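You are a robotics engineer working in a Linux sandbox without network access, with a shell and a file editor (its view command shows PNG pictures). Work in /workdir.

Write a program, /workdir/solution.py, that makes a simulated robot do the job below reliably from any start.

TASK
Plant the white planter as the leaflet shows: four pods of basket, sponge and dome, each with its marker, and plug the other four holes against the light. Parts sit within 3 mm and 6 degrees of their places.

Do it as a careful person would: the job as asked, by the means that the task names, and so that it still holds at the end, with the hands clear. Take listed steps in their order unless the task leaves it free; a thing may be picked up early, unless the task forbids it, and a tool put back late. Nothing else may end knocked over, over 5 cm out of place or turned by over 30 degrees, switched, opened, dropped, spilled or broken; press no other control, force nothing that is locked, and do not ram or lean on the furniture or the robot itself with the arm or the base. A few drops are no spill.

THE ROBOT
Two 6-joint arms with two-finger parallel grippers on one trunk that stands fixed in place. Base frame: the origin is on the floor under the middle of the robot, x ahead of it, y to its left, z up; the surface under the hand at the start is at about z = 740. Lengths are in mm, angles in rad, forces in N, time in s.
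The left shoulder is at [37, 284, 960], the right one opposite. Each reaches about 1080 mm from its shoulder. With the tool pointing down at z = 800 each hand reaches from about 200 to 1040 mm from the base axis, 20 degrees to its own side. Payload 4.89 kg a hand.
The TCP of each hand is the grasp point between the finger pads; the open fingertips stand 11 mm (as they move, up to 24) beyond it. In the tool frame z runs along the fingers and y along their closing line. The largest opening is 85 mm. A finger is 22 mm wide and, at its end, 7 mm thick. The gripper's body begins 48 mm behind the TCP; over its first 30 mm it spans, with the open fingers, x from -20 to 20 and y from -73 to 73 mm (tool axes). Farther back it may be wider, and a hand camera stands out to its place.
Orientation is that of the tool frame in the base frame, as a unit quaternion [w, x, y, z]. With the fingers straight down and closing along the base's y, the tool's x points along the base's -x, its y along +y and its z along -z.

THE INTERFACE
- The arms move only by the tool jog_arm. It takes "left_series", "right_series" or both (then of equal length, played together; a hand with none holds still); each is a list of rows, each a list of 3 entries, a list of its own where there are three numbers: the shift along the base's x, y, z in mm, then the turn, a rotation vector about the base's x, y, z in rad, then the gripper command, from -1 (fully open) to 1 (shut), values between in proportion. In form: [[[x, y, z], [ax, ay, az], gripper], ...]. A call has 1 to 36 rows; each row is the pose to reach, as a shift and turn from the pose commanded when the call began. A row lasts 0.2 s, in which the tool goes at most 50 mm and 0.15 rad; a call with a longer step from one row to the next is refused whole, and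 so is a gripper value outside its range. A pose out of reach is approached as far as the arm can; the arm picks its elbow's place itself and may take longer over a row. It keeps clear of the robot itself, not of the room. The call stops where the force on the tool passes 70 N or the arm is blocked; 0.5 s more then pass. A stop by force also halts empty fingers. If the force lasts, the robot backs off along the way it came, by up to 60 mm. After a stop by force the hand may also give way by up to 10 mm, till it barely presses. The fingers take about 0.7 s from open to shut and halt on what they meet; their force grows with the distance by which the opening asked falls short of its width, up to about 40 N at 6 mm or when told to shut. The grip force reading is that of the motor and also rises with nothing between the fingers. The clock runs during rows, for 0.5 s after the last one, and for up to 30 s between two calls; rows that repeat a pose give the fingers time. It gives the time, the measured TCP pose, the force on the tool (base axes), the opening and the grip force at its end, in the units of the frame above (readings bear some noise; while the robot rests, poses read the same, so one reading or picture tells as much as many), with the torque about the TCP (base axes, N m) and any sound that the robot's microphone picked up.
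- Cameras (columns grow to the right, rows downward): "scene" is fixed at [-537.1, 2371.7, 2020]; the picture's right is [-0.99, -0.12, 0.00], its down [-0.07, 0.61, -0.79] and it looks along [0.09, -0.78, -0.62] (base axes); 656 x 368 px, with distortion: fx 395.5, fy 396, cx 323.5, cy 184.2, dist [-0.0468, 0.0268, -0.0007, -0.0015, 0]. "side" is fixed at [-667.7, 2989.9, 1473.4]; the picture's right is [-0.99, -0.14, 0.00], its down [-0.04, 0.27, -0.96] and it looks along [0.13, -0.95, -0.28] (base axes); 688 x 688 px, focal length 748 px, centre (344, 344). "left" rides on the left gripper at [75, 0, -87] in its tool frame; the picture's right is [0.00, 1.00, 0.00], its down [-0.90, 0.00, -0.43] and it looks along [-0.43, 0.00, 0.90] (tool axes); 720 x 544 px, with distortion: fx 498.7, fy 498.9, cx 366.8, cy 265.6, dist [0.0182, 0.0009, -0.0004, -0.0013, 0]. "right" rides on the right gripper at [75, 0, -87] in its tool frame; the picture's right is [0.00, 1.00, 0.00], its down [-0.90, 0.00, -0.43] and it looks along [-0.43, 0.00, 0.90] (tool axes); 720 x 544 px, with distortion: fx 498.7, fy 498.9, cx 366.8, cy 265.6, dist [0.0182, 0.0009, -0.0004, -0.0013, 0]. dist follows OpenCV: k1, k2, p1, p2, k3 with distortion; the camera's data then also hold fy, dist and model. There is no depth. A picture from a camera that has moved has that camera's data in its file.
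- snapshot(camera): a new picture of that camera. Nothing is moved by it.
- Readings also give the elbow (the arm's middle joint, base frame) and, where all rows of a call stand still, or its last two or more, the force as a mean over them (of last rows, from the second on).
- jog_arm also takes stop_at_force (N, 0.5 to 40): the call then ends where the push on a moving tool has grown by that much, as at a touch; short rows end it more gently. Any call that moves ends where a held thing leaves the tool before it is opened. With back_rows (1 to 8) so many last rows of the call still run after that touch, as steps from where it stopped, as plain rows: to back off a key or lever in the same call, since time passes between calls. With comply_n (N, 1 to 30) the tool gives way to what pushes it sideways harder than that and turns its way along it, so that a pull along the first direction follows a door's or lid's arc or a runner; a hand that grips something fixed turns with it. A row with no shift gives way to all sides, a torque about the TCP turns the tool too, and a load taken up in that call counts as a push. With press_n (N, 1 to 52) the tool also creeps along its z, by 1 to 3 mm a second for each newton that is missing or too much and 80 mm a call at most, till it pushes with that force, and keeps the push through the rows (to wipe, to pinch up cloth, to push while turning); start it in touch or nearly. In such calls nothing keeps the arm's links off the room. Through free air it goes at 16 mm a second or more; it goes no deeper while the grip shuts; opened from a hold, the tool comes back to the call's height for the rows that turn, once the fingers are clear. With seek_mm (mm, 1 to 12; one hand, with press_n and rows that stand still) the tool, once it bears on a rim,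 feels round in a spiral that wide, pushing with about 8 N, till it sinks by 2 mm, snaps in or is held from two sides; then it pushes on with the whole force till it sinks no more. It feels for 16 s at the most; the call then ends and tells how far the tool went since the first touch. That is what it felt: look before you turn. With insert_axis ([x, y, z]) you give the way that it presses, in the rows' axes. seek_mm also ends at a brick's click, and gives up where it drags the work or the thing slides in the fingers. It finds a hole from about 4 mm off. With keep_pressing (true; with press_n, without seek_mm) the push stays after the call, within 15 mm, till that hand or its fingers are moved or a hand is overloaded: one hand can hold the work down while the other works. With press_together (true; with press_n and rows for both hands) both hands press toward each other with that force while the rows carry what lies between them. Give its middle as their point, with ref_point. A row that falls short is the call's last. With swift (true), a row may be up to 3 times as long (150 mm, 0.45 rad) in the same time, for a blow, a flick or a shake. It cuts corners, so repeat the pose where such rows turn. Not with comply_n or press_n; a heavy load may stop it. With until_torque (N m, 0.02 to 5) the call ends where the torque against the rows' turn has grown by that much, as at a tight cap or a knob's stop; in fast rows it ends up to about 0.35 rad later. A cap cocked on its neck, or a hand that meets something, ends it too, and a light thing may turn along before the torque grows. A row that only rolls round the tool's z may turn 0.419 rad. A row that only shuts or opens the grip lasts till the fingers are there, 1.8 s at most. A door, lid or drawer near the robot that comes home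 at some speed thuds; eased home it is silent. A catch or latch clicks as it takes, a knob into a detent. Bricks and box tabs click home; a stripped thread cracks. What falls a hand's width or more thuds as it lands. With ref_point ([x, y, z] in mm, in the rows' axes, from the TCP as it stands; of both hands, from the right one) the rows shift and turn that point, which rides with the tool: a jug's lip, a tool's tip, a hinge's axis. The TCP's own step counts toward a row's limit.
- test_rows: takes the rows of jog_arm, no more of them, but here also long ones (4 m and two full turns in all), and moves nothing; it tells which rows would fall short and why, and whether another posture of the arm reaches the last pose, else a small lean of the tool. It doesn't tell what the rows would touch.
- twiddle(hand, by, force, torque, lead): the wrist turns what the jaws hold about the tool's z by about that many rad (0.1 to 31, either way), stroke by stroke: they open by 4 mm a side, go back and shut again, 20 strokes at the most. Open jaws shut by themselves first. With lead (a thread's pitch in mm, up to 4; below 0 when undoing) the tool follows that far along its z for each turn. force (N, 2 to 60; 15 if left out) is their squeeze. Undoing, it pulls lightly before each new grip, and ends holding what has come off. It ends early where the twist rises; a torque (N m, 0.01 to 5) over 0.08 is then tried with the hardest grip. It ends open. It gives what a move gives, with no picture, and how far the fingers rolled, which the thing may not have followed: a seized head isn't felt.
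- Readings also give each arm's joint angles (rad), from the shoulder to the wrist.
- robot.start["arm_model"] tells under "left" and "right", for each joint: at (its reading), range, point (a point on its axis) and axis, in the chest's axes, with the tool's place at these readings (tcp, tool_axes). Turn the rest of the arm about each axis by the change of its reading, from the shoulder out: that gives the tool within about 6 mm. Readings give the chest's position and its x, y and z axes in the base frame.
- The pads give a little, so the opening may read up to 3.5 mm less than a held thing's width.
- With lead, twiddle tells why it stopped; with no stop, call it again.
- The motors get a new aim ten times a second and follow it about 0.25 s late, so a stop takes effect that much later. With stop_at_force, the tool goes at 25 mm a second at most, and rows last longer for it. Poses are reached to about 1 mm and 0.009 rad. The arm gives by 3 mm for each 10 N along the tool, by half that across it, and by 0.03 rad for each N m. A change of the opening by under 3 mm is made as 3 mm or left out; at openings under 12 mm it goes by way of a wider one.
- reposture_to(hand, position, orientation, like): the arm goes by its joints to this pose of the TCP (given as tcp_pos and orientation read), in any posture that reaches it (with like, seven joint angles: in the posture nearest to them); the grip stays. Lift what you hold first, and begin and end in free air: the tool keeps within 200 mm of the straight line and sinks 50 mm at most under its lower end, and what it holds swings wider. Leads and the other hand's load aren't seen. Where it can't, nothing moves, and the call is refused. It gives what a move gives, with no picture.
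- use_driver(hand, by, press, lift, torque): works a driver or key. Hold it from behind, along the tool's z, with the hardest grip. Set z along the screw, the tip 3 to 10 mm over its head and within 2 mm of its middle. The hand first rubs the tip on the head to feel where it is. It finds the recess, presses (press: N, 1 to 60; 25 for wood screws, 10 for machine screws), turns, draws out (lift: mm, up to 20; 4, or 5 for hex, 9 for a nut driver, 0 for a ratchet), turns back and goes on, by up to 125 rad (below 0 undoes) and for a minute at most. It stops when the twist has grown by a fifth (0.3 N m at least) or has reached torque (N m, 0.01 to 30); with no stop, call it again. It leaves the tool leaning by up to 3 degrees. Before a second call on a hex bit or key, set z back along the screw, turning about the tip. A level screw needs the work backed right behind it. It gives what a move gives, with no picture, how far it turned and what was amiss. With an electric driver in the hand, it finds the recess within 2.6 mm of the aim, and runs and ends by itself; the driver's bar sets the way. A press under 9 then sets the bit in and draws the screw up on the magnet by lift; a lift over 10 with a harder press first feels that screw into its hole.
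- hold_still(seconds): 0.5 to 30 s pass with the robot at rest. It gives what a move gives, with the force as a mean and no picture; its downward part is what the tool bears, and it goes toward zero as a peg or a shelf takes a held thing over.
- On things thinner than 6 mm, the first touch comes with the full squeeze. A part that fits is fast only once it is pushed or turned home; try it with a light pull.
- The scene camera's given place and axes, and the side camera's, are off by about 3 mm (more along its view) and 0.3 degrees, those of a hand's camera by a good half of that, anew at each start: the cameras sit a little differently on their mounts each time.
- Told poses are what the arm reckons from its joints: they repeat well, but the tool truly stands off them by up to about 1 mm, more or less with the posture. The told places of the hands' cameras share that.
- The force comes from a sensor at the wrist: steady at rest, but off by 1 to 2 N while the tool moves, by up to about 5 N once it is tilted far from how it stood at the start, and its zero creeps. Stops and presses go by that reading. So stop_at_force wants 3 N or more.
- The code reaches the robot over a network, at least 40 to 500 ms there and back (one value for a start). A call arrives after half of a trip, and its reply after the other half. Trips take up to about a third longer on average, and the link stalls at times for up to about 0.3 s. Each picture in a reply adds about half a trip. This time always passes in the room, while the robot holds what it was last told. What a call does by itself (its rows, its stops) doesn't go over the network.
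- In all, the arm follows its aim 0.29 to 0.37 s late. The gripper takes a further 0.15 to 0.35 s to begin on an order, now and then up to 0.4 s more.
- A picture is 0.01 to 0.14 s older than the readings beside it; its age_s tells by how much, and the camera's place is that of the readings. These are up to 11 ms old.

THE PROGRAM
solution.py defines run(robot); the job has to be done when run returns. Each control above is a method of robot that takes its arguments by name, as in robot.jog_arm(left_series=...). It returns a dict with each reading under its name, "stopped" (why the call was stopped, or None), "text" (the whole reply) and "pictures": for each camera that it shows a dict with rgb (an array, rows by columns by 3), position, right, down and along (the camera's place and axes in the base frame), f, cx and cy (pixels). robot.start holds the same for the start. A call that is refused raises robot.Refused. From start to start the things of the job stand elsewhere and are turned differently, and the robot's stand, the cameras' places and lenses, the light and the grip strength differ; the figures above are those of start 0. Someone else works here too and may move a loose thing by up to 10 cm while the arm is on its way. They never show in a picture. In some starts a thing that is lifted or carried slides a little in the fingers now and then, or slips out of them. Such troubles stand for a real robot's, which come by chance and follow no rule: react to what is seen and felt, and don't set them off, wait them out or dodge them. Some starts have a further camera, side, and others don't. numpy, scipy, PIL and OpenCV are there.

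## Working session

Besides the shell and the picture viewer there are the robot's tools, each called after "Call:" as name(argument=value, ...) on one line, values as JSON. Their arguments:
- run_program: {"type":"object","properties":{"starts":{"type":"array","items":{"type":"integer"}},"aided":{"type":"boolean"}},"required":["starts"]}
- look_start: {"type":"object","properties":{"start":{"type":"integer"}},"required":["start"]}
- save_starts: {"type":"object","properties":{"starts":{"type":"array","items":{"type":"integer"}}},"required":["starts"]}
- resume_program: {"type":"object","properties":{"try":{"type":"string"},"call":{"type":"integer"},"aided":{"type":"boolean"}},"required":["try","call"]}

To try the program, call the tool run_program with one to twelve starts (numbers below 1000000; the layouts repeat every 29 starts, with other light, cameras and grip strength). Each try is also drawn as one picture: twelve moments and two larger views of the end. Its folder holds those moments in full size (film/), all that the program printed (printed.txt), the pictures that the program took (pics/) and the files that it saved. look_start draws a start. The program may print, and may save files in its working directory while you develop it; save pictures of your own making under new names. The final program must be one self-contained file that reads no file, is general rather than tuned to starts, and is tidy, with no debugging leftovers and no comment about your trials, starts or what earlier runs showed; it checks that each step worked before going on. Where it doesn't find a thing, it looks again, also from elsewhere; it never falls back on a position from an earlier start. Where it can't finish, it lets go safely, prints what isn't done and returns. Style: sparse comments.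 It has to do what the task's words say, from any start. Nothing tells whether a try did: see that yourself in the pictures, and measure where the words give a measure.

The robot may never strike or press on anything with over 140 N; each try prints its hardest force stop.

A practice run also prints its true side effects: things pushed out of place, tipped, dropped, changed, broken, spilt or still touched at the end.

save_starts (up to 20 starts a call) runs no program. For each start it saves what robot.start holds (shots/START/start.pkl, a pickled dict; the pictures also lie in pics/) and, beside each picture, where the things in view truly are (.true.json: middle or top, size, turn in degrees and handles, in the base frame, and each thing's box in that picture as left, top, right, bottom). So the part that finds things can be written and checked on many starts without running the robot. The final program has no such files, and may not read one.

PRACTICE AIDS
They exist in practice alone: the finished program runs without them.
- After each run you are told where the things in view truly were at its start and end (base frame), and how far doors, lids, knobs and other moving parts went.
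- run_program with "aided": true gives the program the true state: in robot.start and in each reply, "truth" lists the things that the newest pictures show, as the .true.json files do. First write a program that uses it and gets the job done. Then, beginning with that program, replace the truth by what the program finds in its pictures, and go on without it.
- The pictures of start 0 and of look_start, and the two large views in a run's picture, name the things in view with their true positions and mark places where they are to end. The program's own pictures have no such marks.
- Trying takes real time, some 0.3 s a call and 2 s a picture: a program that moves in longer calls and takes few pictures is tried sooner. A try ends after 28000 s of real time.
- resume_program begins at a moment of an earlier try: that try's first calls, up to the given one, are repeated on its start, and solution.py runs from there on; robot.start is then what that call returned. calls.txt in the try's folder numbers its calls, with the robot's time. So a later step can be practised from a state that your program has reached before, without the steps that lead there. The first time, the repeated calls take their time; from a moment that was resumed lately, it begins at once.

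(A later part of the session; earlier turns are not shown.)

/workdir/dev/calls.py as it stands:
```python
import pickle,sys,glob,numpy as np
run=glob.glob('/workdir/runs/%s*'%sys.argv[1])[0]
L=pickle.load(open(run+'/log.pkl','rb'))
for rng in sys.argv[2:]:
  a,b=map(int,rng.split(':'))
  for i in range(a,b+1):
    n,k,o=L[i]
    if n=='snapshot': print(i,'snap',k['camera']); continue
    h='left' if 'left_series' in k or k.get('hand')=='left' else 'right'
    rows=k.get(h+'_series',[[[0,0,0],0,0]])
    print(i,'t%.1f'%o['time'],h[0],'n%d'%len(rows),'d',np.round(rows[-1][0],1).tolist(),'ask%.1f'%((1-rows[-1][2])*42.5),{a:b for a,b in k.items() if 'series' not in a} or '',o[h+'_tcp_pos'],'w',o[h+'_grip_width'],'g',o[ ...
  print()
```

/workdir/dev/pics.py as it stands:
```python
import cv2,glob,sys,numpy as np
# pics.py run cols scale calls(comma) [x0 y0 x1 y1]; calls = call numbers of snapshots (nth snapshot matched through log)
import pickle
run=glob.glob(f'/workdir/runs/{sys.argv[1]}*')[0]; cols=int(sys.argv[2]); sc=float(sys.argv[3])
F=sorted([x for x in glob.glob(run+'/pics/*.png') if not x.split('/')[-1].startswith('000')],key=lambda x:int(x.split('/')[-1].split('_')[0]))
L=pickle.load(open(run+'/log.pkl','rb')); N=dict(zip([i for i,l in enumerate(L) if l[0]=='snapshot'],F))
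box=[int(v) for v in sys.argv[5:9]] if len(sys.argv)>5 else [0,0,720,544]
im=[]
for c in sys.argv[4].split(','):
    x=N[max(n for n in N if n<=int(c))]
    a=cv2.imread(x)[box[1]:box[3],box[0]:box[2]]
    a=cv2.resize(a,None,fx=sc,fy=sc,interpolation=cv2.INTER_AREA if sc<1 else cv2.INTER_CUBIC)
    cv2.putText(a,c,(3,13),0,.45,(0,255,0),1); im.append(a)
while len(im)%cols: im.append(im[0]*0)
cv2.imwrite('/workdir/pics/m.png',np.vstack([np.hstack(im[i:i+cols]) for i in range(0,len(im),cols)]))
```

Call:
run_program(starts=[187,188,189,190,191,192,193,211,206,220,222,197])

```text
start 187: the program ran to its end; ended at 1255 s after 517 calls; force stops 0; side effects: none; picture: runs/043_start187/film.png
truly, at the start (base frame, mm): white planter middle [463.0, -11.0, 787.0], turned -88.0 degrees; pod basket middle [305.0, 233.0, 752.0], turned -64.0 degrees; sown peat sponge middle [361.0, 310.0, 768.0], turned 93.0 degrees; pod dome middle [389.0, -245.0, 765.0], turned 135.0 degrees; hole plug middle [364.0, -313.0, 759.0], turned -25.0 degrees; pod basket middle [473.0, 251.0, 773.0], turned -90.0 degrees; sown peat sponge middle [473.0, 326.0, 768.0], turned -90.0 degrees; pod dome middle [473.0, -241.0, 765.0], turned -92.0 degrees; hole plug middle [470.0, -314.0, 759.0], turned -67.0 degrees; pod basket middle [548.0, 218.0, 773.0], turned 89.0 degrees; sown peat sponge middle [585.0, 384.0, 750.0], turned 166.0 degrees; pod dome middle [544.0, -244.0, 765.0], turned -92.0 degrees; hole plug middle [542.0, -317.0, 759.0], turned -42.0 degrees; thyme marker middle [540.0, -384.0, 794.0], turned -92.0 degrees; pod basket middle [638.0, 160.0, 764.0], turned 65.0 degrees; sown peat sponge middle [635.0, 287.0, 768.0], turned -74.0 degrees
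truly, at the end (base frame, mm): white planter middle [463.0, -11.0, 787.0], turned -88.0 degrees; pod basket middle [499.0, -107.0, 810.0], turned 115.0 degrees; sown peat sponge middle [426.0, 106.0, 807.0], turned 68.0 degrees; pod dome middle [432.0, -37.0, 844.0], turned 163.0 degrees; hole plug middle [429.0, 34.0, 835.0], turned 93.0 degrees; pod basket middle [426.0, 106.0, 810.0], turned -118.0 degrees; sown peat sponge middle [493.0, 37.0, 807.0], turned -119.0 degrees; pod dome middle [498.0, -106.0, 844.0], turned -75.0 degrees; hole plug middle [490.0, 109.0, 835.0], turned 93.0 degrees; pod basket middle [493.0, 36.0, 810.0], turned 61.0 degrees; sown peat sponge middle [499.0, -107.0, 807.0], turned 50.0 degrees; pod dome middle [493.0, 37.0, 844.0], turned -59.0 degrees; hole plug middle [495.0, -35.0, 835.0], turned 93.0 degrees; pod basket middle [432.0, -37.0, 810.0], turned 26.0 degrees; sown peat sponge middle [432.0, -37.0, 807.0], turned -109.0 degrees; pod dome middle [426.0, 106.0, 844.0], turned -45.0 degrees
346 Trying again: the plug is no longer where it was

start 188: the program ran to its end; ended at 972 s after 452 calls; force stops 0; side effects: none; picture: runs/043_start188/film.png
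truly, at the start (base frame, mm): white planter middle [557.0, -21.0, 787.0], turned -33.0 degrees; pod basket middle [451.0, 201.0, 773.0], turned -90.0 degrees; sown peat sponge middle [420.0, 280.0, 768.0], turned -93.0 degrees; pod dome middle [422.0, -226.0, 756.0], turned 33.0 degrees; hole plug middle [442.0, -387.0, 759.0], turned 81.0 degrees; basil marker middle [464.0, -438.0, 794.0], turned -91.0 degrees; pod basket middle [523.0, 201.0, 773.0], turned -90.0 degrees; sown peat sponge middle [523.0, 276.0, 768.0], turned -90.0 degrees; pod dome middle [539.0, -300.0, 765.0], turned -91.0 degrees; hole plug middle [538.0, -373.0, 759.0], turned -66.0 degrees; dill marker middle [536.0, -440.0, 794.0], turned -91.0 degrees; pod basket middle [595.0, 201.0, 773.0], turned -90.0 degrees; sown peat sponge middle [612.0, 332.0, 750.0], turned -10.0 degrees; pod dome middle [503.0, -222.0, 756.0], turned 78.0 degrees; hole plug middle [610.0, -375.0, 759.0], turned -41.0 degrees; thyme marker middle [608.0, -442.0, 794.0], turned -91.0 degrees
truly, at the end (base frame, mm): white planter middle [557.0, -21.0, 787.0], turned -33.0 degrees; pod basket middle [441.0, 17.0, 810.0], turned -124.0 degrees; sown peat sponge middle [440.0, 17.0, 807.0], turned -130.0 degrees; pod dome middle [441.0, 18.0, 844.0], turned 71.0 degrees; hole plug middle [621.0, -102.0, 835.0], turned -33.0 degrees; basil marker middle [466.0, 0.0, 847.0], turned -34.0 degrees; pod basket middle [535.0, 31.0, 810.0], turned -123.0 degrees; sown peat sponge middle [536.0, 31.0, 807.0], turned -124.0 degrees; pod dome middle [535.0, 31.0, 844.0], turned -65.0 degrees; hole plug middle [596.0, -9.0, 835.0], turned -33.0 degrees; dill marker middle [562.0, 15.0, 847.0], turned -33.0 degrees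; pod basket middle [560.0, -62.0, 810.0], turned -124.0 degrees; sown peat sponge middle [656.0, -47.0, 807.0], turned -122.0 degrees; pod dome middle [561.0, -62.0, 844.0], turned 104.0 degrees; hole plug middle [501.0, -22.0, 835.0], turned -33.0 degrees; thyme marker middle [587.0, -79.0, 847.0], turned -34.0 degrees

start 189: the program ran to its end; ended at 1321 s after 582 calls; force stops 0; side effects: none; picture: runs/043_start189/film.png
truly, at the start (base frame, mm): white planter middle [683.0, 22.0, 787.0], turned -117.0 degrees; pod basket middle [551.0, 251.0, 773.0], turned -90.0 degrees; sown peat sponge middle [486.0, 301.0, 750.0], turned -72.0 degrees; pod dome middle [551.0, -244.0, 765.0], turned -90.0 degrees; hole plug middle [551.0, -317.0, 759.0], turned -90.0 degrees; basil marker middle [551.0, -384.0, 794.0], turned -90.0 degrees; pod basket middle [623.0, 251.0, 773.0], turned -90.0 degrees; sown peat sponge middle [581.0, 381.0, 750.0], turned 1.0 degrees; pod dome middle [612.0, -210.0, 765.0], turned 48.0 degrees; hole plug middle [623.0, -317.0, 759.0], turned -65.0 degrees; dill marker middle [623.0, -384.0, 794.0], turned -90.0 degrees; pod basket middle [695.0, 251.0, 773.0], turned -90.0 degrees; sown peat sponge middle [654.0, 381.0, 750.0], turned 17.0 degrees; pod dome middle [695.0, -244.0, 765.0], turned -90.0 degrees; hole plug middle [695.0, -317.0, 759.0], turned -40.0 degrees; thyme marker middle [695.0, -384.0, 794.0], turned -90.0 degrees
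truly, at the end (base frame, mm): white planter middle [683.0, 22.0, 787.0], turned -117.0 degrees; pod basket middle [709.0, 143.0, 810.0], turned -102.0 degrees; sown peat sponge middle [732.0, 51.0, 807.0], turned 137.0 degrees; pod dome middle [668.0, -78.0, 844.0], turned -71.0 degrees; hole plug middle [676.0, 79.0, 835.0], turned 63.0 degrees; pod basket middle [643.0, 14.0, 810.0], turned -117.0 degrees; sown peat sponge middle [642.0, 14.0, 807.0], turned -117.0 degrees; pod dome middle [644.0, 14.0, 844.0], turned 85.0 degrees; hole plug middle [611.0, -50.0, 835.0], turned 63.0 degrees; pod basket middle [668.0, -79.0, 810.0], turned -98.0 degrees; sown peat sponge middle [668.0, -78.0, 807.0], turned 64.0 degrees; pod dome middle [709.0, 143.0, 844.0], turned -57.0 degrees; hole plug middle [700.0, -14.0, 835.0], turned 64.0 degrees; pod basket middle [732.0, 50.0, 810.0], turned -89.0 degrees; sown peat sponge middle [709.0, 143.0, 807.0], turned -102.0 degrees; pod dome middle [733.0, 50.0, 844.0], turned -68.0 degrees
218 Trying again: the sponge slipped out of the fingers
395 Trying again: the plug is no longer where it was

start 190: the program ran to its end; ended at 1211 s after 489 calls; force stops 0; side effects: none; picture: runs/043_start190/film.png
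truly, at the start (base frame, mm): white planter middle [649.0, -50.0, 787.0], turned -94.0 degrees; pod basket middle [518.0, 189.0, 773.0], turned 35.0 degrees; sown peat sponge middle [483.0, 285.0, 750.0], turned 94.0 degrees; basil marker middle [551.0, -434.0, 794.0], turned -90.0 degrees; pod basket middle [623.0, 201.0, 773.0], turned -90.0 degrees; sown peat sponge middle [651.0, 333.0, 750.0], turned 162.0 degrees; pod dome middle [623.0, -294.0, 765.0], turned -90.0 degrees; hole plug middle [604.0, -368.0, 759.0], turned 115.0 degrees; dill marker middle [623.0, -434.0, 794.0], turned -90.0 degrees; pod basket middle [700.0, 168.0, 773.0], turned 139.0 degrees; sown peat sponge middle [691.0, 331.0, 750.0], turned 0.0 degrees; pod dome middle [682.0, -263.0, 765.0], turned 11.0 degrees; hole plug middle [695.0, -367.0, 759.0], turned -40.0 degrees; thyme marker middle [695.0, -434.0, 794.0], turned -90.0 degrees; pod basket middle [788.0, 134.0, 755.0], turned -9.0 degrees; sown peat sponge middle [767.0, 276.0, 768.0], turned -90.0 degrees
truly, at the end (base frame, mm): white planter middle [649.0, -50.0, 787.0], turned -94.0 degrees; pod basket middle [626.0, 72.0, 810.0], turned 18.0 degrees; sown peat sponge middle [684.0, -6.0, 807.0], turned -80.0 degrees; pod dome middle [673.0, -149.0, 844.0], turned -55.0 degrees; pod basket middle [616.0, -72.0, 810.0], turned -124.0 degrees; sown peat sponge middle [673.0, -149.0, 807.0], turned -26.0 degrees; pod dome middle [615.0, -72.0, 844.0], turned -65.0 degrees; pod basket middle [684.0, -6.0, 810.0], turned 86.0 degrees; sown peat sponge middle [616.0, -72.0, 807.0], turned 179.0 degrees; pod dome middle [685.0, -5.0, 844.0], turned 77.0 degrees; hole plug middle [679.0, -77.0, 835.0], turned 85.0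 degrees; thyme marker middle [613.0, -103.0, 847.0], turned -94.0 degrees; pod basket middle [673.0, -149.0, 810.0], turned -105.0 degrees; sown peat sponge middle [626.0, 71.0, 807.0], turned -110.0 degrees; pod dome middle [627.0, 72.0, 844.0], turned -155.0 degrees; hole plug middle [609.0, -143.0, 835.0], turned 85.0 degrees

start 191: the program ran to its end; ended at 1474 s after 635 calls; force stops 0; side effects: none; picture: runs/043_start191/film.png
truly, at the start (base frame, mm): white planter middle [750.0, -12.0, 787.0], turned -97.0 degrees; pod basket middle [575.0, 215.0, 773.0], turned -149.0 degrees; sown peat sponge middle [559.0, 389.0, 750.0], turned 165.0 degrees; pod dome middle [614.0, -144.0, 756.0], turned -99.0 degrees; hole plug middle [575.0, -275.0, 759.0], turned -145.0 degrees; basil marker middle [594.0, -385.0, 794.0], turned -94.0 degrees; pod basket middle [687.0, 295.0, 773.0], turned 121.0 degrees; sown peat sponge middle [648.0, 370.0, 759.0], turned 128.0 degrees; pod dome middle [675.0, -250.0, 765.0], turned -94.0 degrees; hole plug middle [670.0, -323.0, 759.0], turned -69.0 degrees; dill marker middle [666.0, -389.0, 794.0], turned -94.0 degrees; pod basket middle [758.0, 187.0, 755.0], turned -145.0 degrees; sown peat sponge middle [704.0, 358.0, 768.0], turned -83.0 degrees; pod dome middle [747.0, -254.0, 765.0], turned -94.0 degrees; hole plug middle [742.0, -327.0, 759.0], turned -44.0 degrees; thyme marker middle [738.0, -394.0, 794.0], turned -94.0 degrees
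truly, at the end (base frame, mm): white planter middle [750.0, -12.0, 787.0], turned -97.0 degrees; pod basket middle [733.0, 110.0, 810.0], turned -150.0 degrees; sown peat sponge middle [771.0, -112.0, 807.0], turned -19.0 degrees; pod dome middle [733.0, 109.0, 844.0], turned 10.0 degrees; hole plug middle [724.0, 39.0, 835.0], turned -97.0 degrees; pod basket middle [716.0, -33.0, 810.0], turned 97.0 degrees; sown peat sponge middle [733.0, 110.0, 807.0], turned 45.0 degrees; pod dome middle [716.0, -32.0, 844.0], turned -74.0 degrees; hole plug middle [779.0, -41.0, 835.0], turned 83.0 degrees; dill marker middle [784.0, 0.0, 847.0], turned -97.0 degrees; pod basket middle [770.0, -112.0, 810.0], turned -49.0 degrees; sown peat sponge middle [716.0, -33.0, 807.0], turned -98.0 degrees; pod dome middle [771.0, -112.0, 844.0], turned -88.0 degrees; hole plug middle [707.0, -104.0, 835.0], turned 83.0 degrees; thyme marker middle [712.0, -64.0, 847.0], turned -97.0 degrees; pod basket middle [787.0, 31.0, 810.0], turned -117.0 degrees
471 Trying again: the plug slipped out of the fingers
578 Trying again: the mint marker slipped out of the fingers

start 192: the program ran to its end; ended at 1035 s after 354 calls; force stops 0; side effects: none; picture: runs/043_start192/film.png
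truly, at the start (base frame, mm): white planter middle [605.0, 5.0, 787.0], turned -87.0 degrees; pod basket middle [501.0, 251.0, 773.0], turned -90.0 degrees; sown peat sponge middle [460.0, 332.0, 768.0], turned 166.0 degrees; pod dome middle [467.0, -176.0, 756.0], turned -19.0 degrees; hole plug middle [448.0, -334.0, 755.0], turned 50.0 degrees; basil marker middle [501.0, -384.0, 794.0], turned -90.0 degrees; pod basket middle [563.0, 192.0, 764.0], turned -87.0 degrees; sown peat sponge middle [584.0, 358.0, 768.0], turned 55.0 degrees; pod dome middle [563.0, -205.0, 765.0], turned 128.0 degrees; hole plug middle [573.0, -317.0, 759.0], turned -65.0 degrees; dill marker middle [573.0, -384.0, 794.0], turned -90.0 degrees; pod basket middle [645.0, 251.0, 773.0], turned -90.0 degrees; sown peat sponge middle [655.0, 386.0, 750.0], turned 174.0 degrees; pod dome middle [640.0, -189.0, 759.0], turned 101.0 degrees; hole plug middle [645.0, -317.0, 759.0], turned -40.0 degrees; thyme marker middle [645.0, -384.0, 794.0], turned -90.0 degrees
truly, at the end (base frame, mm): white planter middle [605.0, 5.0, 787.0], turned -87.0 degrees; pod basket middle [568.0, 123.0, 810.0], turned -102.0 degrees; sown peat sponge middle [574.0, -21.0, 807.0], turned 63.0 degrees; pod dome middle [467.0, -176.0, 756.0], turned -19.0 degrees; hole plug middle [448.0, -334.0, 755.0], turned 50.0 degrees; basil marker middle [501.0, -384.0, 794.0], turned -90.0 degrees; pod basket middle [641.0, -89.0, 810.0], turned -47.0 degrees; sown peat sponge middle [568.0, 123.0, 807.0], turned 55.0 degrees; pod dome middle [563.0, -205.0, 765.0], turned 128.0 degrees; hole plug middle [573.0, -317.0, 759.0], turned -65.0 degrees; dill marker middle [573.0, -384.0, 794.0], turned -90.0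 degrees; pod basket middle [574.0, -21.0, 810.0], turned -99.0 degrees; sown peat sponge middle [635.0, 54.0, 807.0], turned 28.0 degrees; pod dome middle [640.0, -189.0, 759.0], turned 101.0 degrees; hole plug middle [645.0, -317.0, 759.0], turned -40.0 degrees; thyme marker middle [645.0, -384.0, 794.0], turned -90.0 degrees
159 Trying again: the sponge slipped out of the fingers
200 Trying again: the sponge slipped out of the fingers
235 Trying again: there is no way to take the sponge
270 Trying again: there is no way to take the sponge
282 Trying again: there is no way to take the sponge
294 Trying again: there is no way to take the sponge
306 Trying again: there is no way to take the sponge
318 Trying again: there is no way to take the sponge
ABORT

start 193: the program ran to its end; ended at 1177 s after 530 calls; force stops 0; side effects: none; picture: runs/043_start193/film.png
truly, at the start (base frame, mm): white planter middle [513.0, -7.0, 787.0], turned -14.0 degrees; pod basket middle [401.0, 251.0, 773.0], turned -90.0 degrees; sown peat sponge middle [399.0, 355.0, 768.0], turned -86.0 degrees; hole plug middle [389.0, -316.0, 759.0], turned -60.0 degrees; pod basket middle [473.0, 251.0, 773.0], turned -90.0 degrees; sown peat sponge middle [510.0, 381.0, 750.0], turned 175.0 degrees; pod dome middle [473.0, -244.0, 765.0], turned -90.0 degrees; hole plug middle [473.0, -317.0, 759.0], turned -65.0 degrees; pod basket middle [524.0, 184.0, 755.0], turned 20.0 degrees; sown peat sponge middle [566.0, 355.0, 768.0], turned 166.0 degrees; pod dome middle [563.0, -190.0, 757.0], turned -77.0 degrees; hole plug middle [545.0, -317.0, 759.0], turned -40.0 degrees; pod basket middle [639.0, 186.0, 755.0], turned 161.0 degrees; sown peat sponge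 middle [617.0, 326.0, 768.0], turned -90.0 degrees; pod dome middle [617.0, -244.0, 765.0], turned -90.0 degrees; hole plug middle [617.0, -317.0, 759.0], turned -15.0 degrees
truly, at the end (base frame, mm): white planter middle [513.0, -7.0, 787.0], turned -14.0 degrees; pod basket middle [390.0, -8.0, 810.0], turned -134.0 degrees; sown peat sponge middle [390.0, -8.0, 807.0], turned -112.0 degrees; pod dome middle [614.0, 1.0, 844.0], turned -150.0 degrees; hole plug middle [598.0, -61.0, 835.0], turned -15.0 degrees; pod basket middle [476.0, 36.0, 810.0], turned -121.0 degrees; sown peat sponge middle [614.0, -1.0, 807.0], turned 21.0 degrees; pod dome middle [389.0, -8.0, 844.0], turned -59.0 degrees; hole plug middle [459.0, -26.0, 835.0], turned -15.0 degrees; pod basket middle [529.0, -44.0, 810.0], turned 113.0 degrees; sown peat sponge middle [476.0, 37.0, 807.0], turned 135.0 degrees; pod dome middle [528.0, -43.0, 844.0], turned -57.0 degrees; hole plug middle [545.0, 18.0, 835.0], turned -15.0 degrees; pod basket middle [614.0, 0.0, 810.0], turned 121.0 degrees; sown peat sponge middle [529.0, -43.0, 807.0], turned -119.0 degrees; pod dome middle [475.0, 37.0, 844.0], turned -60.0 degrees

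start 211: the program ran to its end; ended at 1327 s after 510 calls; force stops 0; side effects: none; picture: runs/043_start211/film.png
truly, at the start (base frame, mm): white planter middle [520.0, 2.0, 787.0], turned -90.0 degrees; pod basket middle [367.0, 230.0, 773.0], turned -47.0 degrees; sown peat sponge middle [437.0, 382.0, 750.0], turned 23.0 degrees; pod basket middle [473.0, 251.0, 773.0], turned -90.0 degrees; sown peat sponge middle [473.0, 326.0, 768.0], turned -90.0 degrees; pod dome middle [472.0, -263.0, 765.0], turned -87.0 degrees; hole plug middle [476.0, -336.0, 759.0], turned -62.0 degrees; pod basket middle [586.0, 188.0, 755.0], turned 171.0 degrees; sown peat sponge middle [545.0, 326.0, 768.0], turned -90.0 degrees; pod dome middle [553.0, -181.0, 757.0], turned -161.0 degrees; hole plug middle [548.0, -332.0, 759.0], turned -37.0 degrees; thyme marker middle [552.0, -399.0, 794.0], turned -87.0 degrees; pod basket middle [642.0, 131.0, 764.0], turned 42.0 degrees; sown peat sponge middle [617.0, 326.0, 768.0], turned -90.0 degrees; pod dome middle [616.0, -255.0, 765.0], turned -87.0 degrees; hole plug middle [620.0, -328.0, 759.0], turned -12.0 degrees
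truly, at the end (base frame, mm): white planter middle [520.0, 2.0, 787.0], turned -90.0 degrees; pod basket middle [490.0, 121.0, 810.0], turned -57.0 degrees; sown peat sponge middle [550.0, -95.0, 807.0], turned -65.0 degrees; pod dome middle [488.0, -23.0, 844.0], turned 158.0 degrees; hole plug middle [489.0, 50.0, 835.0], turned 90.0 degrees; basil marker middle [489.0, 90.0, 847.0], turned -90.0 degrees; pod basket middle [488.0, -24.0, 810.0], turned -120.0 degrees; sown peat sponge middle [490.0, 121.0, 807.0], turned -103.0 degrees; pod dome middle [551.0, -95.0, 844.0], turned -71.0 degrees; hole plug middle [553.0, 120.0, 835.0], turned 90.0 degrees; pod basket middle [551.0, -95.0, 810.0], turned -160.0 degrees; sown peat sponge middle [488.0, -23.0, 807.0], turned -120.0 degrees; pod dome middle [489.0, 121.0, 844.0], turned 25.0 degrees; hole plug middle [552.0, -23.0, 835.0], turned 90.0 degrees; pod basket middle [552.0, 49.0, 810.0], turned 7.0 degrees; sown peat sponge middle [553.0, 49.0, 807.0], turned -120.0 degrees

start 206: the program ran to its end; ended at 1988 s after 775 calls; force stops 0; side effects: none; picture: runs/043_start206/film.png
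truly, at the start (base frame, mm): white planter middle [717.0, -12.0, 787.0], turned 103.0 degrees; pod basket middle [517.0, 259.0, 752.0], turned 70.0 degrees; sown peat sponge middle [582.0, 286.0, 768.0], turned -5.0 degrees; pod dome middle [568.0, -119.0, 757.0], turned -170.0 degrees; hole plug middle [544.0, -309.0, 751.0], turned -63.0 degrees; basil marker middle [601.0, -384.0, 794.0], turned -90.0 degrees; pod basket middle [673.0, 251.0, 773.0], turned -90.0 degrees; sown peat sponge middle [646.0, 356.0, 768.0], turned -56.0 degrees; pod dome middle [644.0, -249.0, 765.0], turned -64.0 degrees; hole plug middle [673.0, -317.0, 759.0], turned -65.0 degrees; dill marker middle [673.0, -384.0, 794.0], turned -90.0 degrees; pod basket middle [745.0, 251.0, 773.0], turned -90.0 degrees; sown peat sponge middle [745.0, 326.0, 768.0], turned -90.0 degrees; pod dome middle [745.0, -244.0, 765.0], turned -90.0 degrees; hole plug middle [745.0, -317.0, 759.0], turned -40.0 degrees; thyme marker middle [745.0, -384.0, 794.0], turned -90.0 degrees
truly, at the end (base frame, mm): white planter middle [715.0, -11.0, 787.0], turned 102.0 degrees; pod basket middle [694.0, -63.0, 810.0], turned -155.0 degrees; sown peat sponge middle [741.0, 20.0, 807.0], turned -9.0 degrees; pod dome middle [741.0, 20.0, 844.0], turned -177.0 degrees; hole plug middle [726.0, 89.0, 835.0], turned 102.0 degrees; basil marker middle [764.0, -90.0, 847.0], turned 102.0 degrees; pod basket middle [664.0, 77.0, 810.0], turned -108.0 degrees; sown peat sponge middle [771.0, -120.0, 807.0], turned 2.0 degrees; pod dome middle [694.0, -63.0, 844.0], turned -52.0 degrees; hole plug middle [708.0, -134.0, 835.0], turned 102.0 degrees; dill marker middle [687.0, -33.0, 847.0], turned 102.0 degrees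; pod basket middle [741.0, 19.0, 810.0], turned -108.0 degrees; sown peat sponge middle [664.0, 77.0, 807.0], turned -107.0 degrees; pod dome middle [771.0, -121.0, 844.0], turned -77.0 degrees; hole plug middle [679.0, 7.0, 835.0], turned 102.0 degrees; thyme marker middle [735.0, 51.0, 847.0], turned 102.0 degrees
truly, parts that move: brown carton left bottom flap turns from 90 (shut) to 0 (open) degrees: 0 at the start, 0 to 0 on the way, 0 at the end; brown carton front bottom flap turns from 90 (shut) to 0 (open) degrees: 0 at the start, 0 to 0 on the way, 0 at the end
156 Trying again: the sponge slipped out of the fingers
199 Trying again: the sponge slipped out of the fingers
238 Trying again: the fingers met something on the way to the sponge
295 Trying again: the fingers met something on the way to the sponge
489 Trying again: the plug slipped out of the fingers
523 Trying again: the plug is no longer where it was
618 Trying again: the dill marker slipped out of the fingers
703 Trying again: the mint marker slipped out of the fingers

start 220: the program ran to its end; ended at 1473 s after 615 calls; force stops 0; side effects: none; picture: runs/043_start220/film.png
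truly, at the start (base frame, mm): white planter middle [750.0, -12.0, 787.0], turned -97.0 degrees; pod basket middle [575.0, 215.0, 773.0], turned -149.0 degrees; sown peat sponge middle [559.0, 389.0, 750.0], turned 165.0 degrees; pod dome middle [614.0, -144.0, 756.0], turned -99.0 degrees; hole plug middle [575.0, -275.0, 759.0], turned -145.0 degrees; basil marker middle [594.0, -385.0, 794.0], turned -94.0 degrees; pod basket middle [687.0, 295.0, 773.0], turned 121.0 degrees; sown peat sponge middle [648.0, 370.0, 759.0], turned 128.0 degrees; pod dome middle [675.0, -250.0, 765.0], turned -94.0 degrees; hole plug middle [670.0, -323.0, 759.0], turned -69.0 degrees; dill marker middle [666.0, -389.0, 794.0], turned -94.0 degrees; pod basket middle [758.0, 187.0, 755.0], turned -145.0 degrees; sown peat sponge middle [704.0, 358.0, 768.0], turned -83.0 degrees; pod dome middle [747.0, -254.0, 765.0], turned -94.0 degrees; hole plug middle [742.0, -327.0, 759.0], turned -44.0 degrees; thyme marker middle [738.0, -394.0, 794.0], turned -94.0 degrees
truly, at the end (base frame, mm): white planter middle [749.0, -13.0, 787.0], turned -96.0 degrees; pod basket middle [730.0, 108.0, 810.0], turned -151.0 degrees; sown peat sponge middle [771.0, -112.0, 807.0], turned -18.0 degrees; pod dome middle [730.0, 108.0, 844.0], turned 134.0 degrees; hole plug middle [723.0, 37.0, 835.0], turned -95.0 degrees; basil marker middle [726.0, 77.0, 847.0], turned -96.0 degrees; pod basket middle [715.0, -35.0, 810.0], turned 81.0 degrees; sown peat sponge middle [730.0, 108.0, 807.0], turned 45.0 degrees; pod dome middle [716.0, -34.0, 844.0], turned -72.0 degrees; hole plug middle [778.0, -41.0, 835.0], turned 84.0 degrees; dill marker middle [782.0, 0.0, 847.0], turned -96.0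 degrees; pod basket middle [770.0, -112.0, 810.0], turned -64.0 degrees; sown peat sponge middle [716.0, -35.0, 807.0], turned -99.0 degrees; pod dome middle [770.0, -112.0, 844.0], turned -87.0 degrees; hole plug middle [707.0, -105.0, 835.0], turned 85.0 degrees; thyme marker middle [711.0, -65.0, 847.0], turned -96.0 degrees
391 Trying again: the plug is no longer where it was
487 Trying again: the arm stopped: fell short

start 222: the program ran to its end; ended at 1355 s after 598 calls; force stops 0; side effects: none; picture: runs/043_start222/film.png
truly, at the start (base frame, mm): white planter middle [513.0, -7.0, 787.0], turned -14.0 degrees; pod basket middle [401.0, 251.0, 773.0], turned -90.0 degrees; sown peat sponge middle [399.0, 355.0, 768.0], turned -86.0 degrees; pod basket middle [473.0, 251.0, 773.0], turned -90.0 degrees; sown peat sponge middle [510.0, 381.0, 750.0], turned 175.0 degrees; pod dome middle [473.0, -244.0, 765.0], turned -90.0 degrees; hole plug middle [473.0, -317.0, 759.0], turned -65.0 degrees; dill marker middle [473.0, -384.0, 794.0], turned -90.0 degrees; pod basket middle [524.0, 184.0, 755.0], turned 20.0 degrees; sown peat sponge middle [566.0, 355.0, 768.0], turned 166.0 degrees; pod dome middle [563.0, -190.0, 757.0], turned -77.0 degrees; hole plug middle [545.0, -317.0, 759.0], turned -40.0 degrees; thyme marker middle [545.0, -384.0, 794.0], turned -90.0 degrees; pod basket middle [639.0, 186.0, 755.0], turned 161.0 degrees; sown peat sponge middle [617.0, 326.0, 768.0], turned -90.0 degrees; pod dome middle [617.0, -244.0, 765.0], turned -90.0 degrees
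truly, at the end (base frame, mm): white planter middle [513.0, -7.0, 787.0], turned -14.0 degrees; pod basket middle [389.0, -8.0, 810.0], turned -135.0 degrees; sown peat sponge middle [389.0, -8.0, 807.0], turned -110.0 degrees; pod dome middle [530.0, -44.0, 844.0], turned -149.0 degrees; hole plug middle [598.0, -62.0, 835.0], turned -14.0 degrees; basil marker middle [420.0, -16.0, 847.0], turned -14.0 degrees; pod basket middle [476.0, 36.0, 810.0], turned -120.0 degrees; sown peat sponge middle [615.0, 0.0, 807.0], turned 18.0 degrees; pod dome middle [390.0, -8.0, 844.0], turned -60.0 degrees; hole plug middle [459.0, -26.0, 835.0], turned -14.0 degrees; dill marker middle [506.0, 28.0, 847.0], turned -14.0 degrees; pod basket middle [529.0, -44.0, 810.0], turned 115.0 degrees; sown peat sponge middle [475.0, 35.0, 807.0], turned 139.0 degrees; pod dome middle [476.0, 36.0, 844.0], turned -44.0 degrees; hole plug middle [545.0, 17.0, 835.0], turned -14.0 degrees; thyme marker middle [559.0, -52.0, 847.0], turned -14.0 degrees
337 Trying again: the fingers met something on the way to the dome
456 Trying again: the plug is no longer where it was

start 197: the program ran to its end; ended at 1082 s after 486 calls; force stops 0; side effects: none; picture: runs/043_start197/film.png
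truly, at the start (base frame, mm): white planter middle [624.0, -24.0, 787.0], turned -87.0 degrees; pod basket middle [551.0, 189.0, 755.0], turned -131.0 degrees; sown peat sponge middle [551.0, 326.0, 768.0], turned -90.0 degrees; pod dome middle [523.0, -236.0, 765.0], turned 68.0 degrees; hole plug middle [497.0, -295.0, 755.0], turned 173.0 degrees; basil marker middle [551.0, -384.0, 794.0], turned -90.0 degrees; pod basket middle [623.0, 251.0, 773.0], turned -90.0 degrees; sown peat sponge middle [609.0, 355.0, 768.0], turned 150.0 degrees; pod dome middle [623.0, -244.0, 765.0], turned -90.0 degrees; hole plug middle [623.0, -317.0, 759.0], turned -65.0 degrees; dill marker middle [623.0, -384.0, 794.0], turned -90.0 degrees; pod basket middle [706.0, 285.0, 773.0], turned 113.0 degrees; sown peat sponge middle [672.0, 356.0, 768.0], turned -83.0 degrees; pod dome middle [705.0, -231.0, 765.0], turned -106.0 degrees; hole plug middle [695.0, -317.0, 759.0], turned -40.0 degrees; thyme marker middle [695.0, -384.0, 794.0], turned -90.0 degrees
truly, at the end (base frame, mm): white planter middle [624.0, -24.0, 787.0], turned -87.0 degrees; pod basket middle [661.0, -119.0, 810.0], turned -156.0 degrees; sown peat sponge middle [586.0, 94.0, 807.0], turned -104.0 degrees; pod dome middle [593.0, -50.0, 844.0], turned 88.0 degrees; hole plug middle [597.0, -122.0, 835.0], turned -87.0 degrees; basil marker middle [587.0, 62.0, 847.0], turned -87.0 degrees; pod basket middle [586.0, 93.0, 810.0], turned -101.0 degrees; sown peat sponge middle [594.0, -50.0, 807.0], turned 111.0 degrees; pod dome middle [661.0, -118.0, 844.0], turned -113.0 degrees; hole plug middle [649.0, 97.0, 835.0], turned 94.0 degrees; dill marker middle [655.0, -6.0, 847.0], turned -87.0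 degrees; pod basket middle [593.0, -51.0, 810.0], turned 82.0 degrees; sown peat sponge middle [653.0, 25.0, 807.0], turned -104.0 degrees; pod dome middle [585.0, 93.0, 844.0], turned -44.0 degrees; hole plug middle [589.0, 21.0, 835.0], turned 93.0 degrees; thyme marker middle [595.0, -81.0, 847.0], turned -87.0 degrees
```

```bash
cd /workdir; awk -F'[][ ]' '$2>=150 && $2<=300' runs/043_start192/dev.txt | grep -v deck | cut -c1-130 | head -48; echo; awk -F'[][ ]' '$2>=150 && $2<=340' runs/043_start206/dev.txt | grep -v deck | cut -c1-130
```

```text
[153 418] took ask20.0 w22.9 f7.9 [ 0.2 -0.  29. ]
[155 420] held [-0. -0.  0.] rot0.0 
[156 424]    stopped: stopped in row 10 (left hand): the held thing left the tool; the comma
[159 428] >> Trying again: the sponge slipped out of the fingers
[166 443] look_around left [601.  86. 832.] 10s spon(641,188 t85 m0.14) spon(583,358 t0 m0.17) spon(653,386 t67 m0.18) spon(715,32
[166 443] searched sponge [568. 123. 881.] 230 lacking 0
[170 455] examine sponge [583.7, 358.2, 768.0] t0 az0 m0.10 
[170 455] plan c1.1 w23.5 open38 tool tilt 0 lean 0 twist -8 site 0 2.0s
[177 474] took ask20.0 w22.9 f7.1 [ 0.1 -0.  30.1]
[179 476] held [-0.  0.  0.] rot0.0 
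[183 487] release sponge [567.6, 123.0, 829.7] t0 az23 m0.00 F [-0.3, 0.6, 0.2] w22.9
[189 500] examine sponge [716.5, 325.4, 768.0] t0 az0 m0.19 sunk 
[189 500] plan c1.1 w23.5 open38 tool tilt 0 lean 0 twist -3 site 4 1.7s
[196 520] took ask20.0 w22.9 f7.5 [ 0.6 -0.1 29.6]
[197 522]    stopped: stopped in row 6 (left hand): the held thing left the tool; the comman
[200 526] >> Trying again: the sponge slipped out of the fingers
[207 542] look_around left [676. 247. 845.] 9s spon(684,283 t82 m0.20) spon(641,188 t85 m0.14) spon(653,386 t67 m0.18) plug(447,-3
[207 542] searched sponge [676. 247. 845.] 230 lacking 0
[213 557] examine sponge [655.4, 386.2, 749.9] t84 az89 m0.14 
[213 557] plan c4.7 w23.5 open38 tool tilt 44 lean 40 twist 53 site 3 7.2s
[220 578] took ask20.0 w22.9 f8.3 [ 3.7 -0.  30.8]
[223 584] held [ 0. -0.  0.] rot0.0 
[227 596] release sponge [635.4, 54.0, 835.2] t0 az138 m0.00 F [-0.5, -0.2, -0.1] w22.9
[235 614] examine sponge [682.3, 283.1, 764.3] t88 az174 m0.21 
[235 614] plan None 30.2s
[235 614] >> Trying again: there is no way to take the sponge
[241 645] examine sponge [684.3, 283.2, 759.2] t85 az172 m0.17 
[241 645] searched sponge [684. 283. 762.] 230 lacking 0
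[247 662] examine sponge [640.1, 185.6, 749.3] t85 az86 m0.16 
[247 662] plan c6.1 w23.5 open38 tool tilt 45 lean 40 twist 72 site 4 7.8s
[255 686] took ask20.0 w22.9 f8.6 [ 0.4  0.  31.8]
[258 694] held [-0.  0.  0.] rot0.0 
[262 706] release sponge [574.8, -20.9, 837.0] t0 az160 m0.00 F [-0.5, -0.3, 1.0] w22.9
[270 724] examine sponge [682.8, 283.1, 763.6] t87 az174 m0.20 
[270 724] plan None 25.8s
[270 724] >> Trying again: there is no way to take the sponge
[276 753] examine sponge [684.0, 283.4, 759.3] t86 az173 m0.18 
[276 753] searched sponge [684. 283. 759.] 230 lacking 0
[282 767] examine sponge [682.8, 283.6, 763.0] t88 az171 m0.19 
[282 767] plan None 33.7s
[282 767] >> Trying again: there is no way to take the sponge
[288 799] examine sponge [684.2, 283.2, 758.8] t84 az172 m0.15 
[288 799] searched sponge [684. 283. 759.] 230 lacking 0
[294 813] examine sponge [682.4, 283.4, 763.3] t88 az171 m0.20 
[294 813] plan None 20.3s
[294 813] >> Trying again: there is no way to take the sponge
[300 844] examine sponge [684.4, 283.3, 759.0] t84 az171 m0.18 
[300 844] searched sponge [684. 283. 759.] 230 lacking 0

[152 393] took ask20.0 w22.9 f6.6 [-0.3 -0.  29.4]
[153 396]    stopped: stopped in row 5 (left hand): the held thing left the tool; the comman
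[156 400] >> Trying again: the sponge slipped out of the fingers
[163 415] look_around left [646. 235. 845.] 8s spon(648,265 t82 m0.16) spon(583,283 t14 m0.18) spon(744,325 t0 m0.21) spon(815,324
[163 415] searched sponge [646. 235. 845.] 230 lacking 0
[167 426] examine sponge [743.8, 325.3, 768.0] t0 az0 m0.21 sunk 
[167 426] plan c1.1 w23.5 open38 tool tilt 0 lean 0 twist -3 site 7 4.2s
[174 445] took ask20.0 w22.9 f7.3 [-0.6  0.1 30. ]
[176 448] held [0. 0. 0.] rot0.0 
[180 458] release sponge [663.1, 75.4, 830.3] t0 az102 m0.00 F [0.1, -0.3, 0.2] w22.9
[186 471] examine sponge [816.1, 324.8, 768.0] t0 az0 m0.23 sunk 
[186 471] plan c1.2 w23.5 open38 tool tilt 0 lean 0 twist -3 site 4 1.2s
[193 490] took ask20.0 w22.9 f6.0 [-0.5  0.  30. ]
[195 492] held [-0.  0.  0.] rot0.0 
[196 495]    stopped: stopped in row 7 (left hand): the held thing left the tool; the comman
[196 495]    heard:  thud
[199 500] >> Trying again: the sponge slipped out of the fingers
[206 515] look_around left [757. 105. 880.] 10s spon(812,149 t83 m0.12) spon(648,265 t82 m0.16) spon(583,283 t14 m0.18) dome(568,-
[206 515] searched sponge [757. 105. 880.] 230 lacking 0
[212 530] examine sponge [581.5, 285.2, 768.0] t0 az0 m0.17 
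[212 530] plan c1.2 w23.5 open38 tool tilt 0 lean 0 twist 0 site 4 2.4s
[219 548] took ask20.0 w22.6 f5.7 [-0.1  0.1 29.8]
[221 550] held [ 0. -0.  0.] rot0.0 
[225 561] release sponge [741.5, 19.3, 830.3] t0 az-58 m0.00 F [-0.1, -0.8, 0.3] w22.6
[233 579] examine sponge [648.1, 265.4, 775.2] t86 az-86 m0.15 
[233 579] plan c7.3 w23.5 open38 tool tilt 46 lean 40 twist -59 site 3 4.0s
[238 592]    stopped: stopped in row 3 (left hand): the force on the tool changed by as much
[238 592] >> Trying again: the fingers met something on the way to the sponge
[246 612] examine sponge [648.0, 265.1, 775.6] t87 az-88 m0.18 
[246 612] searched sponge [648. 265. 774.] 230 lacking 0
[252 628] examine sponge [812.5, 149.3, 749.9] t85 az16 m0.07 
[252 628] plan c12.6 w23.5 open38 tool tilt 15 lean 70 twist 23 site None 1.3s
[259 644] took ask20.0 w22.9 f7.9 [13.5  0.  25.4]
[261 653] release sponge [842.9, 400.0, 750.7] t82 az-60 m0.00 F [0.1, -0.7, 0.5] w22.9
[269 671] examine sponge [842.8, 400.2, 750.0] t85 az-60 m0.09 
[269 671] plan c6.2 w23.5 open38 tool tilt 35 lean 50 twist 127 site 3 1.6s
[276 691] took ask20.0 w22.9 f7.7 [-5.6  0.  29.1]
[278 698] held [-0. -0.  0.] rot0.0 
[282 710] release sponge [693.2, -64.3, 836.7] t0 az-164 m0.00 F [-1.8, 2.8, 1.5] w22.9
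[290 732] examine sponge [648.1, 264.8, 773.8] t82 az-87 m0.15 
[290 732] plan c5.4 w23.5 open38 tool tilt 42 lean 40 twist -63 site 0 6.7s
[295 745]    stopped: stopped in row 3 (left hand): the force on the tool changed by as much
[295 745] >> Trying again: the fingers met something on the way to the sponge
[303 763] examine sponge [648.1, 265.0, 775.0] t85 az-87 m0.19 
[303 763] searched sponge [648. 265. 776.] 230 lacking 0
[310 781] examine sponge [649.3, 264.9, 776.0] t88 az-86 m0.17 
[310 781] plan c12.5 w23.5 open38 tool tilt 38 lean 50 twist -123 site None 7.3s
[319 808] took ask20.0 w22.9 f8.4 [ 5.8  0.  29.1]
[322 820]    stopped: stopped in row 10 (right hand): the force on the tool changed by as mu
[322 820] release sponge [568.3, -50.1, 760.6] t2 az178 m0.00 F [0.5, -1.0, 2.0] w22.9
[328 832] examine sponge [571.6, -49.8, 759.0] t0 az0 m0.09 
[328 832] plan c1.2 w23.5 open38 tool tilt 0 lean 0 twist -9 site 0 1.2s
[335 850] took ask20.0 w22.6 f5.7 [ 0.1  0.  29.7]
[337 855] held [-0. -0. -0.] rot0.0 
```

```bash
cd /workdir; python dev/pics.py 043_start192 3 1.2 229,231,233,235,237,241 170 60 560 360; cp pics/m.png pics/a.png; python dev/pics.py 043_start206 3 1.2 227,229,231,233,236,240 170 60 560 360; python -c "
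import cv2,numpy as np
a=np.vstack([cv2.imread('pics/a.png'),cv2.imread('pics/m.png')]); cv2.imwrite('pics/m.png',(255*(a/255)**0.7).astype('uint8'))"; python dev/calls.py 043_start206 234:239 292:296 | cut -c1-170; cat dev/replay.py; grep scan runs/043_start192/dev.txt runs/043_start206/dev.txt | grep left| cut -c1-250
```

```text
234 t585.1 l n2 d [0.0, 0.0, 0.0] ask38.5  [671.2, 245.9, 872.9] w 38.1 g 0.0 F [0.3, -0.2, -0.2]  
235 t588.4 l n11 d [-19.9, -31.9, -48.6] ask38.5  [651.6, 213.8, 824.3] w 38.5 g 0.0 F [2.1, -1.5, -0.7]  
236 snap left
237 t590.7 l n4 d [-0.6, 13.9, -14.0] ask38.5  [651.1, 224.6, 812.5] w 38.1 g 0.1 F [2.3, -8.5, 3.8]  
238 t592.1 l n8 d [-1.0, 17.4, -16.2] ask38.5 {'stop_at_force': 5} [651.3, 225.6, 812.4] w 38.5 g 0.0 F [1.8, -2.5, 0.7] stopped in row 3 (left hand): the force on the to
239 t594.0 l n2 d [0.0, 0.0, 0.0] ask48.5  [651.4, 225.2, 813.1] w 48.5 g 0.1 F [1.6, -2.1, -0.4]  

292 t740.7 l n11 d [-21.0, -30.9, -49.6] ask38.5  [650.7, 214.8, 824.4] w 38.9 g 0.1 F [1.3, -1.6, -1.2]  
293 snap left
294 t743.2 l n4 d [-0.4, 13.5, -15.0] ask38.5  [650.1, 228.2, 809.7] w 38.9 g 0.1 F [0.8, -1.5, -0.5]  
295 t744.8 l n7 d [-0.4, 13.4, -15.2] ask38.5 {'stop_at_force': 5} [650.4, 230.7, 807.3] w 38.9 g 0.0 F [0.0, -0.6, 0.9] stopped in row 3 (left hand): the force on the to
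296 t746.6 l n2 d [0.0, 0.0, 0.0] ask48.9  [650.3, 230.4, 807.6] w 48.8 g 0.0 F [2.0, -0.9, 1.1]  

import sys,glob,pickle,json,numpy as np,cv2
sys.path.insert(0,'/workdir/dev')
import lib
from lib import *
class Run:
    def __init__(s,name):
        s.dir=glob.glob('/workdir/runs/%s*'%name)[0]; s.L=pickle.load(open(s.dir+'/log.pkl','rb'))
        F=sorted([x for x in glob.glob(s.dir+'/pics/*.png') if not x.split('/')[-1].startswith('000')],key=lambda x:int(x.split('/')[-1].split('_')[0]))
        s.N=dict(zip([i for i,l in enumerate(s.L) if l[0]=='snapshot'],F))
    def reply(s,i):
        o=dict(s.L[i][2])
        if i in s.N:
            cam=s.L[i][1]['camera']; o['pictures']={cam:dict(o['pictures'][cam],rgb=cv2.imread(s.N[i])[:,:,::-1].copy())}
        return o
    def truth(s,i):
        while not s.L[i][2].get('truth'): i-=1
        return s.L[i][2]['truth']
    def state(s,i):
        "job state saved by the dev hooks at or before call i"
        S=pickle.load(open(s.dir+'/states.pkl','rb')); return S[max(k for k in S if k<=i)]
class Done(BaseException): pass
class Replay:
    Refused=RuntimeError
    def __init__(s,run,until=10**9): s.run=run; s.start=run.L[0][2]; s.i=0; s.until=until
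    def next(s,n,k):
        s.i+=1
        if s.i>s.until or s.i>=len(s.run.L) or s.run.L[s.i][0]!=n: raise Done
        return s.run.reply(s.i)
    def jog_arm(s,**k): return s.next('jog_arm',k)
    def snapshot(s,**k): return s.next('snapshot',k)
def job_at(run,until):
    r=Replay(run,until); j=Job(r)
    try: j.plant()
    except Done: pass
    return j,r.i
def view_at(run,j,i):
    k=i
    cam=run.L[i][1]['camera']; arm=getattr(j,cam)
    while run.L[k][0]=='snapshot': k-=1
    arm.read(run.L[k][2]); r=Replay(run); r.i=i-1; arm.robot=r
    return arm.look()
def part_of(t): return t and Part(KINDS[t[0]],t[1],t[2],t[3])
def case(run,i):
    "job, arm and view as they were at snapshot i, built with the present code"
    if not hasattr(run,'S'): run.S=pickle.load(open(run.dir+'/states.pkl','rb'))
    s=run.S[i]; j=Job(Replay(run)); r=j.room=Room.__new__(Room)
    r.planter,r.table,r.leaflet,r.set=s['planter'],s['table'],s['leaflet'],set(s['set']); j.colours=s['colours']; r.decoys=[]
    r.boards={k:(BASKET_BOARD if k>0 else DOME_BOARD,p) for k,p in s['boards'].items()}; r.loose=[part_of(t) for t in s['loose']]
    for a in(j.left,j.right):
        a.mount_error,a.wood,h,a.asked=s['arms'][a.name]; a.held=part_of(h)
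    v=view_at(run,j,i); v.arm.p,v.arm.R=v.tool
    return j,v.arm,v
def snaps(run,inside):
    if not hasattr(run,'S'): run.S=pickle.load(open(run.dir+'/states.pkl','rb'))
    return [i for i,s in run.S.items() if s and inside in s['stack']]
def true_of(run,i,q):
    T=run.L[i][2].get('truth') or []; T=T['things'] if isinstance(T,dict) else T
    c=[t for t in T if q.kind.name.split()[0] in t['name'] and 'board' not in t['name'] and norm(q.p-t['centre'])<45]
    return min(c,key=lambda t:norm(q.p-t['centre'])) if c else None
def group(run,i,fn):
    "job and the views of the run of snapshots inside fn that ends at or before call i"
    S=[k for k in snaps(run,fn) if k<=i]; ks=[S[-1]]
    for k in S[-2::-1]:
        if ks[0]-k<=3 and len(ks)<(4 if fn=='examine' else 3): ks.insert(0,k)
        else: break
    j,arm,_=case(run,ks[0]); j.arm=arm
    return j,[view_at(run,j,k) for k in ks],ks
runs/043_start192/dev.txt:[37 101] scan left [607. 286. -90.] spon(459,331 t0 m0.19) spon(583,358 t0 m0.17) spon(653,386 t67 m0.18) spon(715,326 t0 m0.19) bask(732,116 t0 m0.08) bask(562,193 t63 m0.09) bask(644,251 t0 m0.10) bask(500,251 t0 m0.10) pl
runs/043_start206/dev.txt:[37 97] scan left [707. 285. -90.] spon(645,355 t0 m0.16) spon(583,283 t14 m0.18) spon(744,325 t0 m0.21) spon(815,324 t0 m0.19) bask(515,259 t77 m0.17) bask(744,250 t0 m0.07) bask(672,250 t0 m0.06) bask(857,181 t79 m0.19) do
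```

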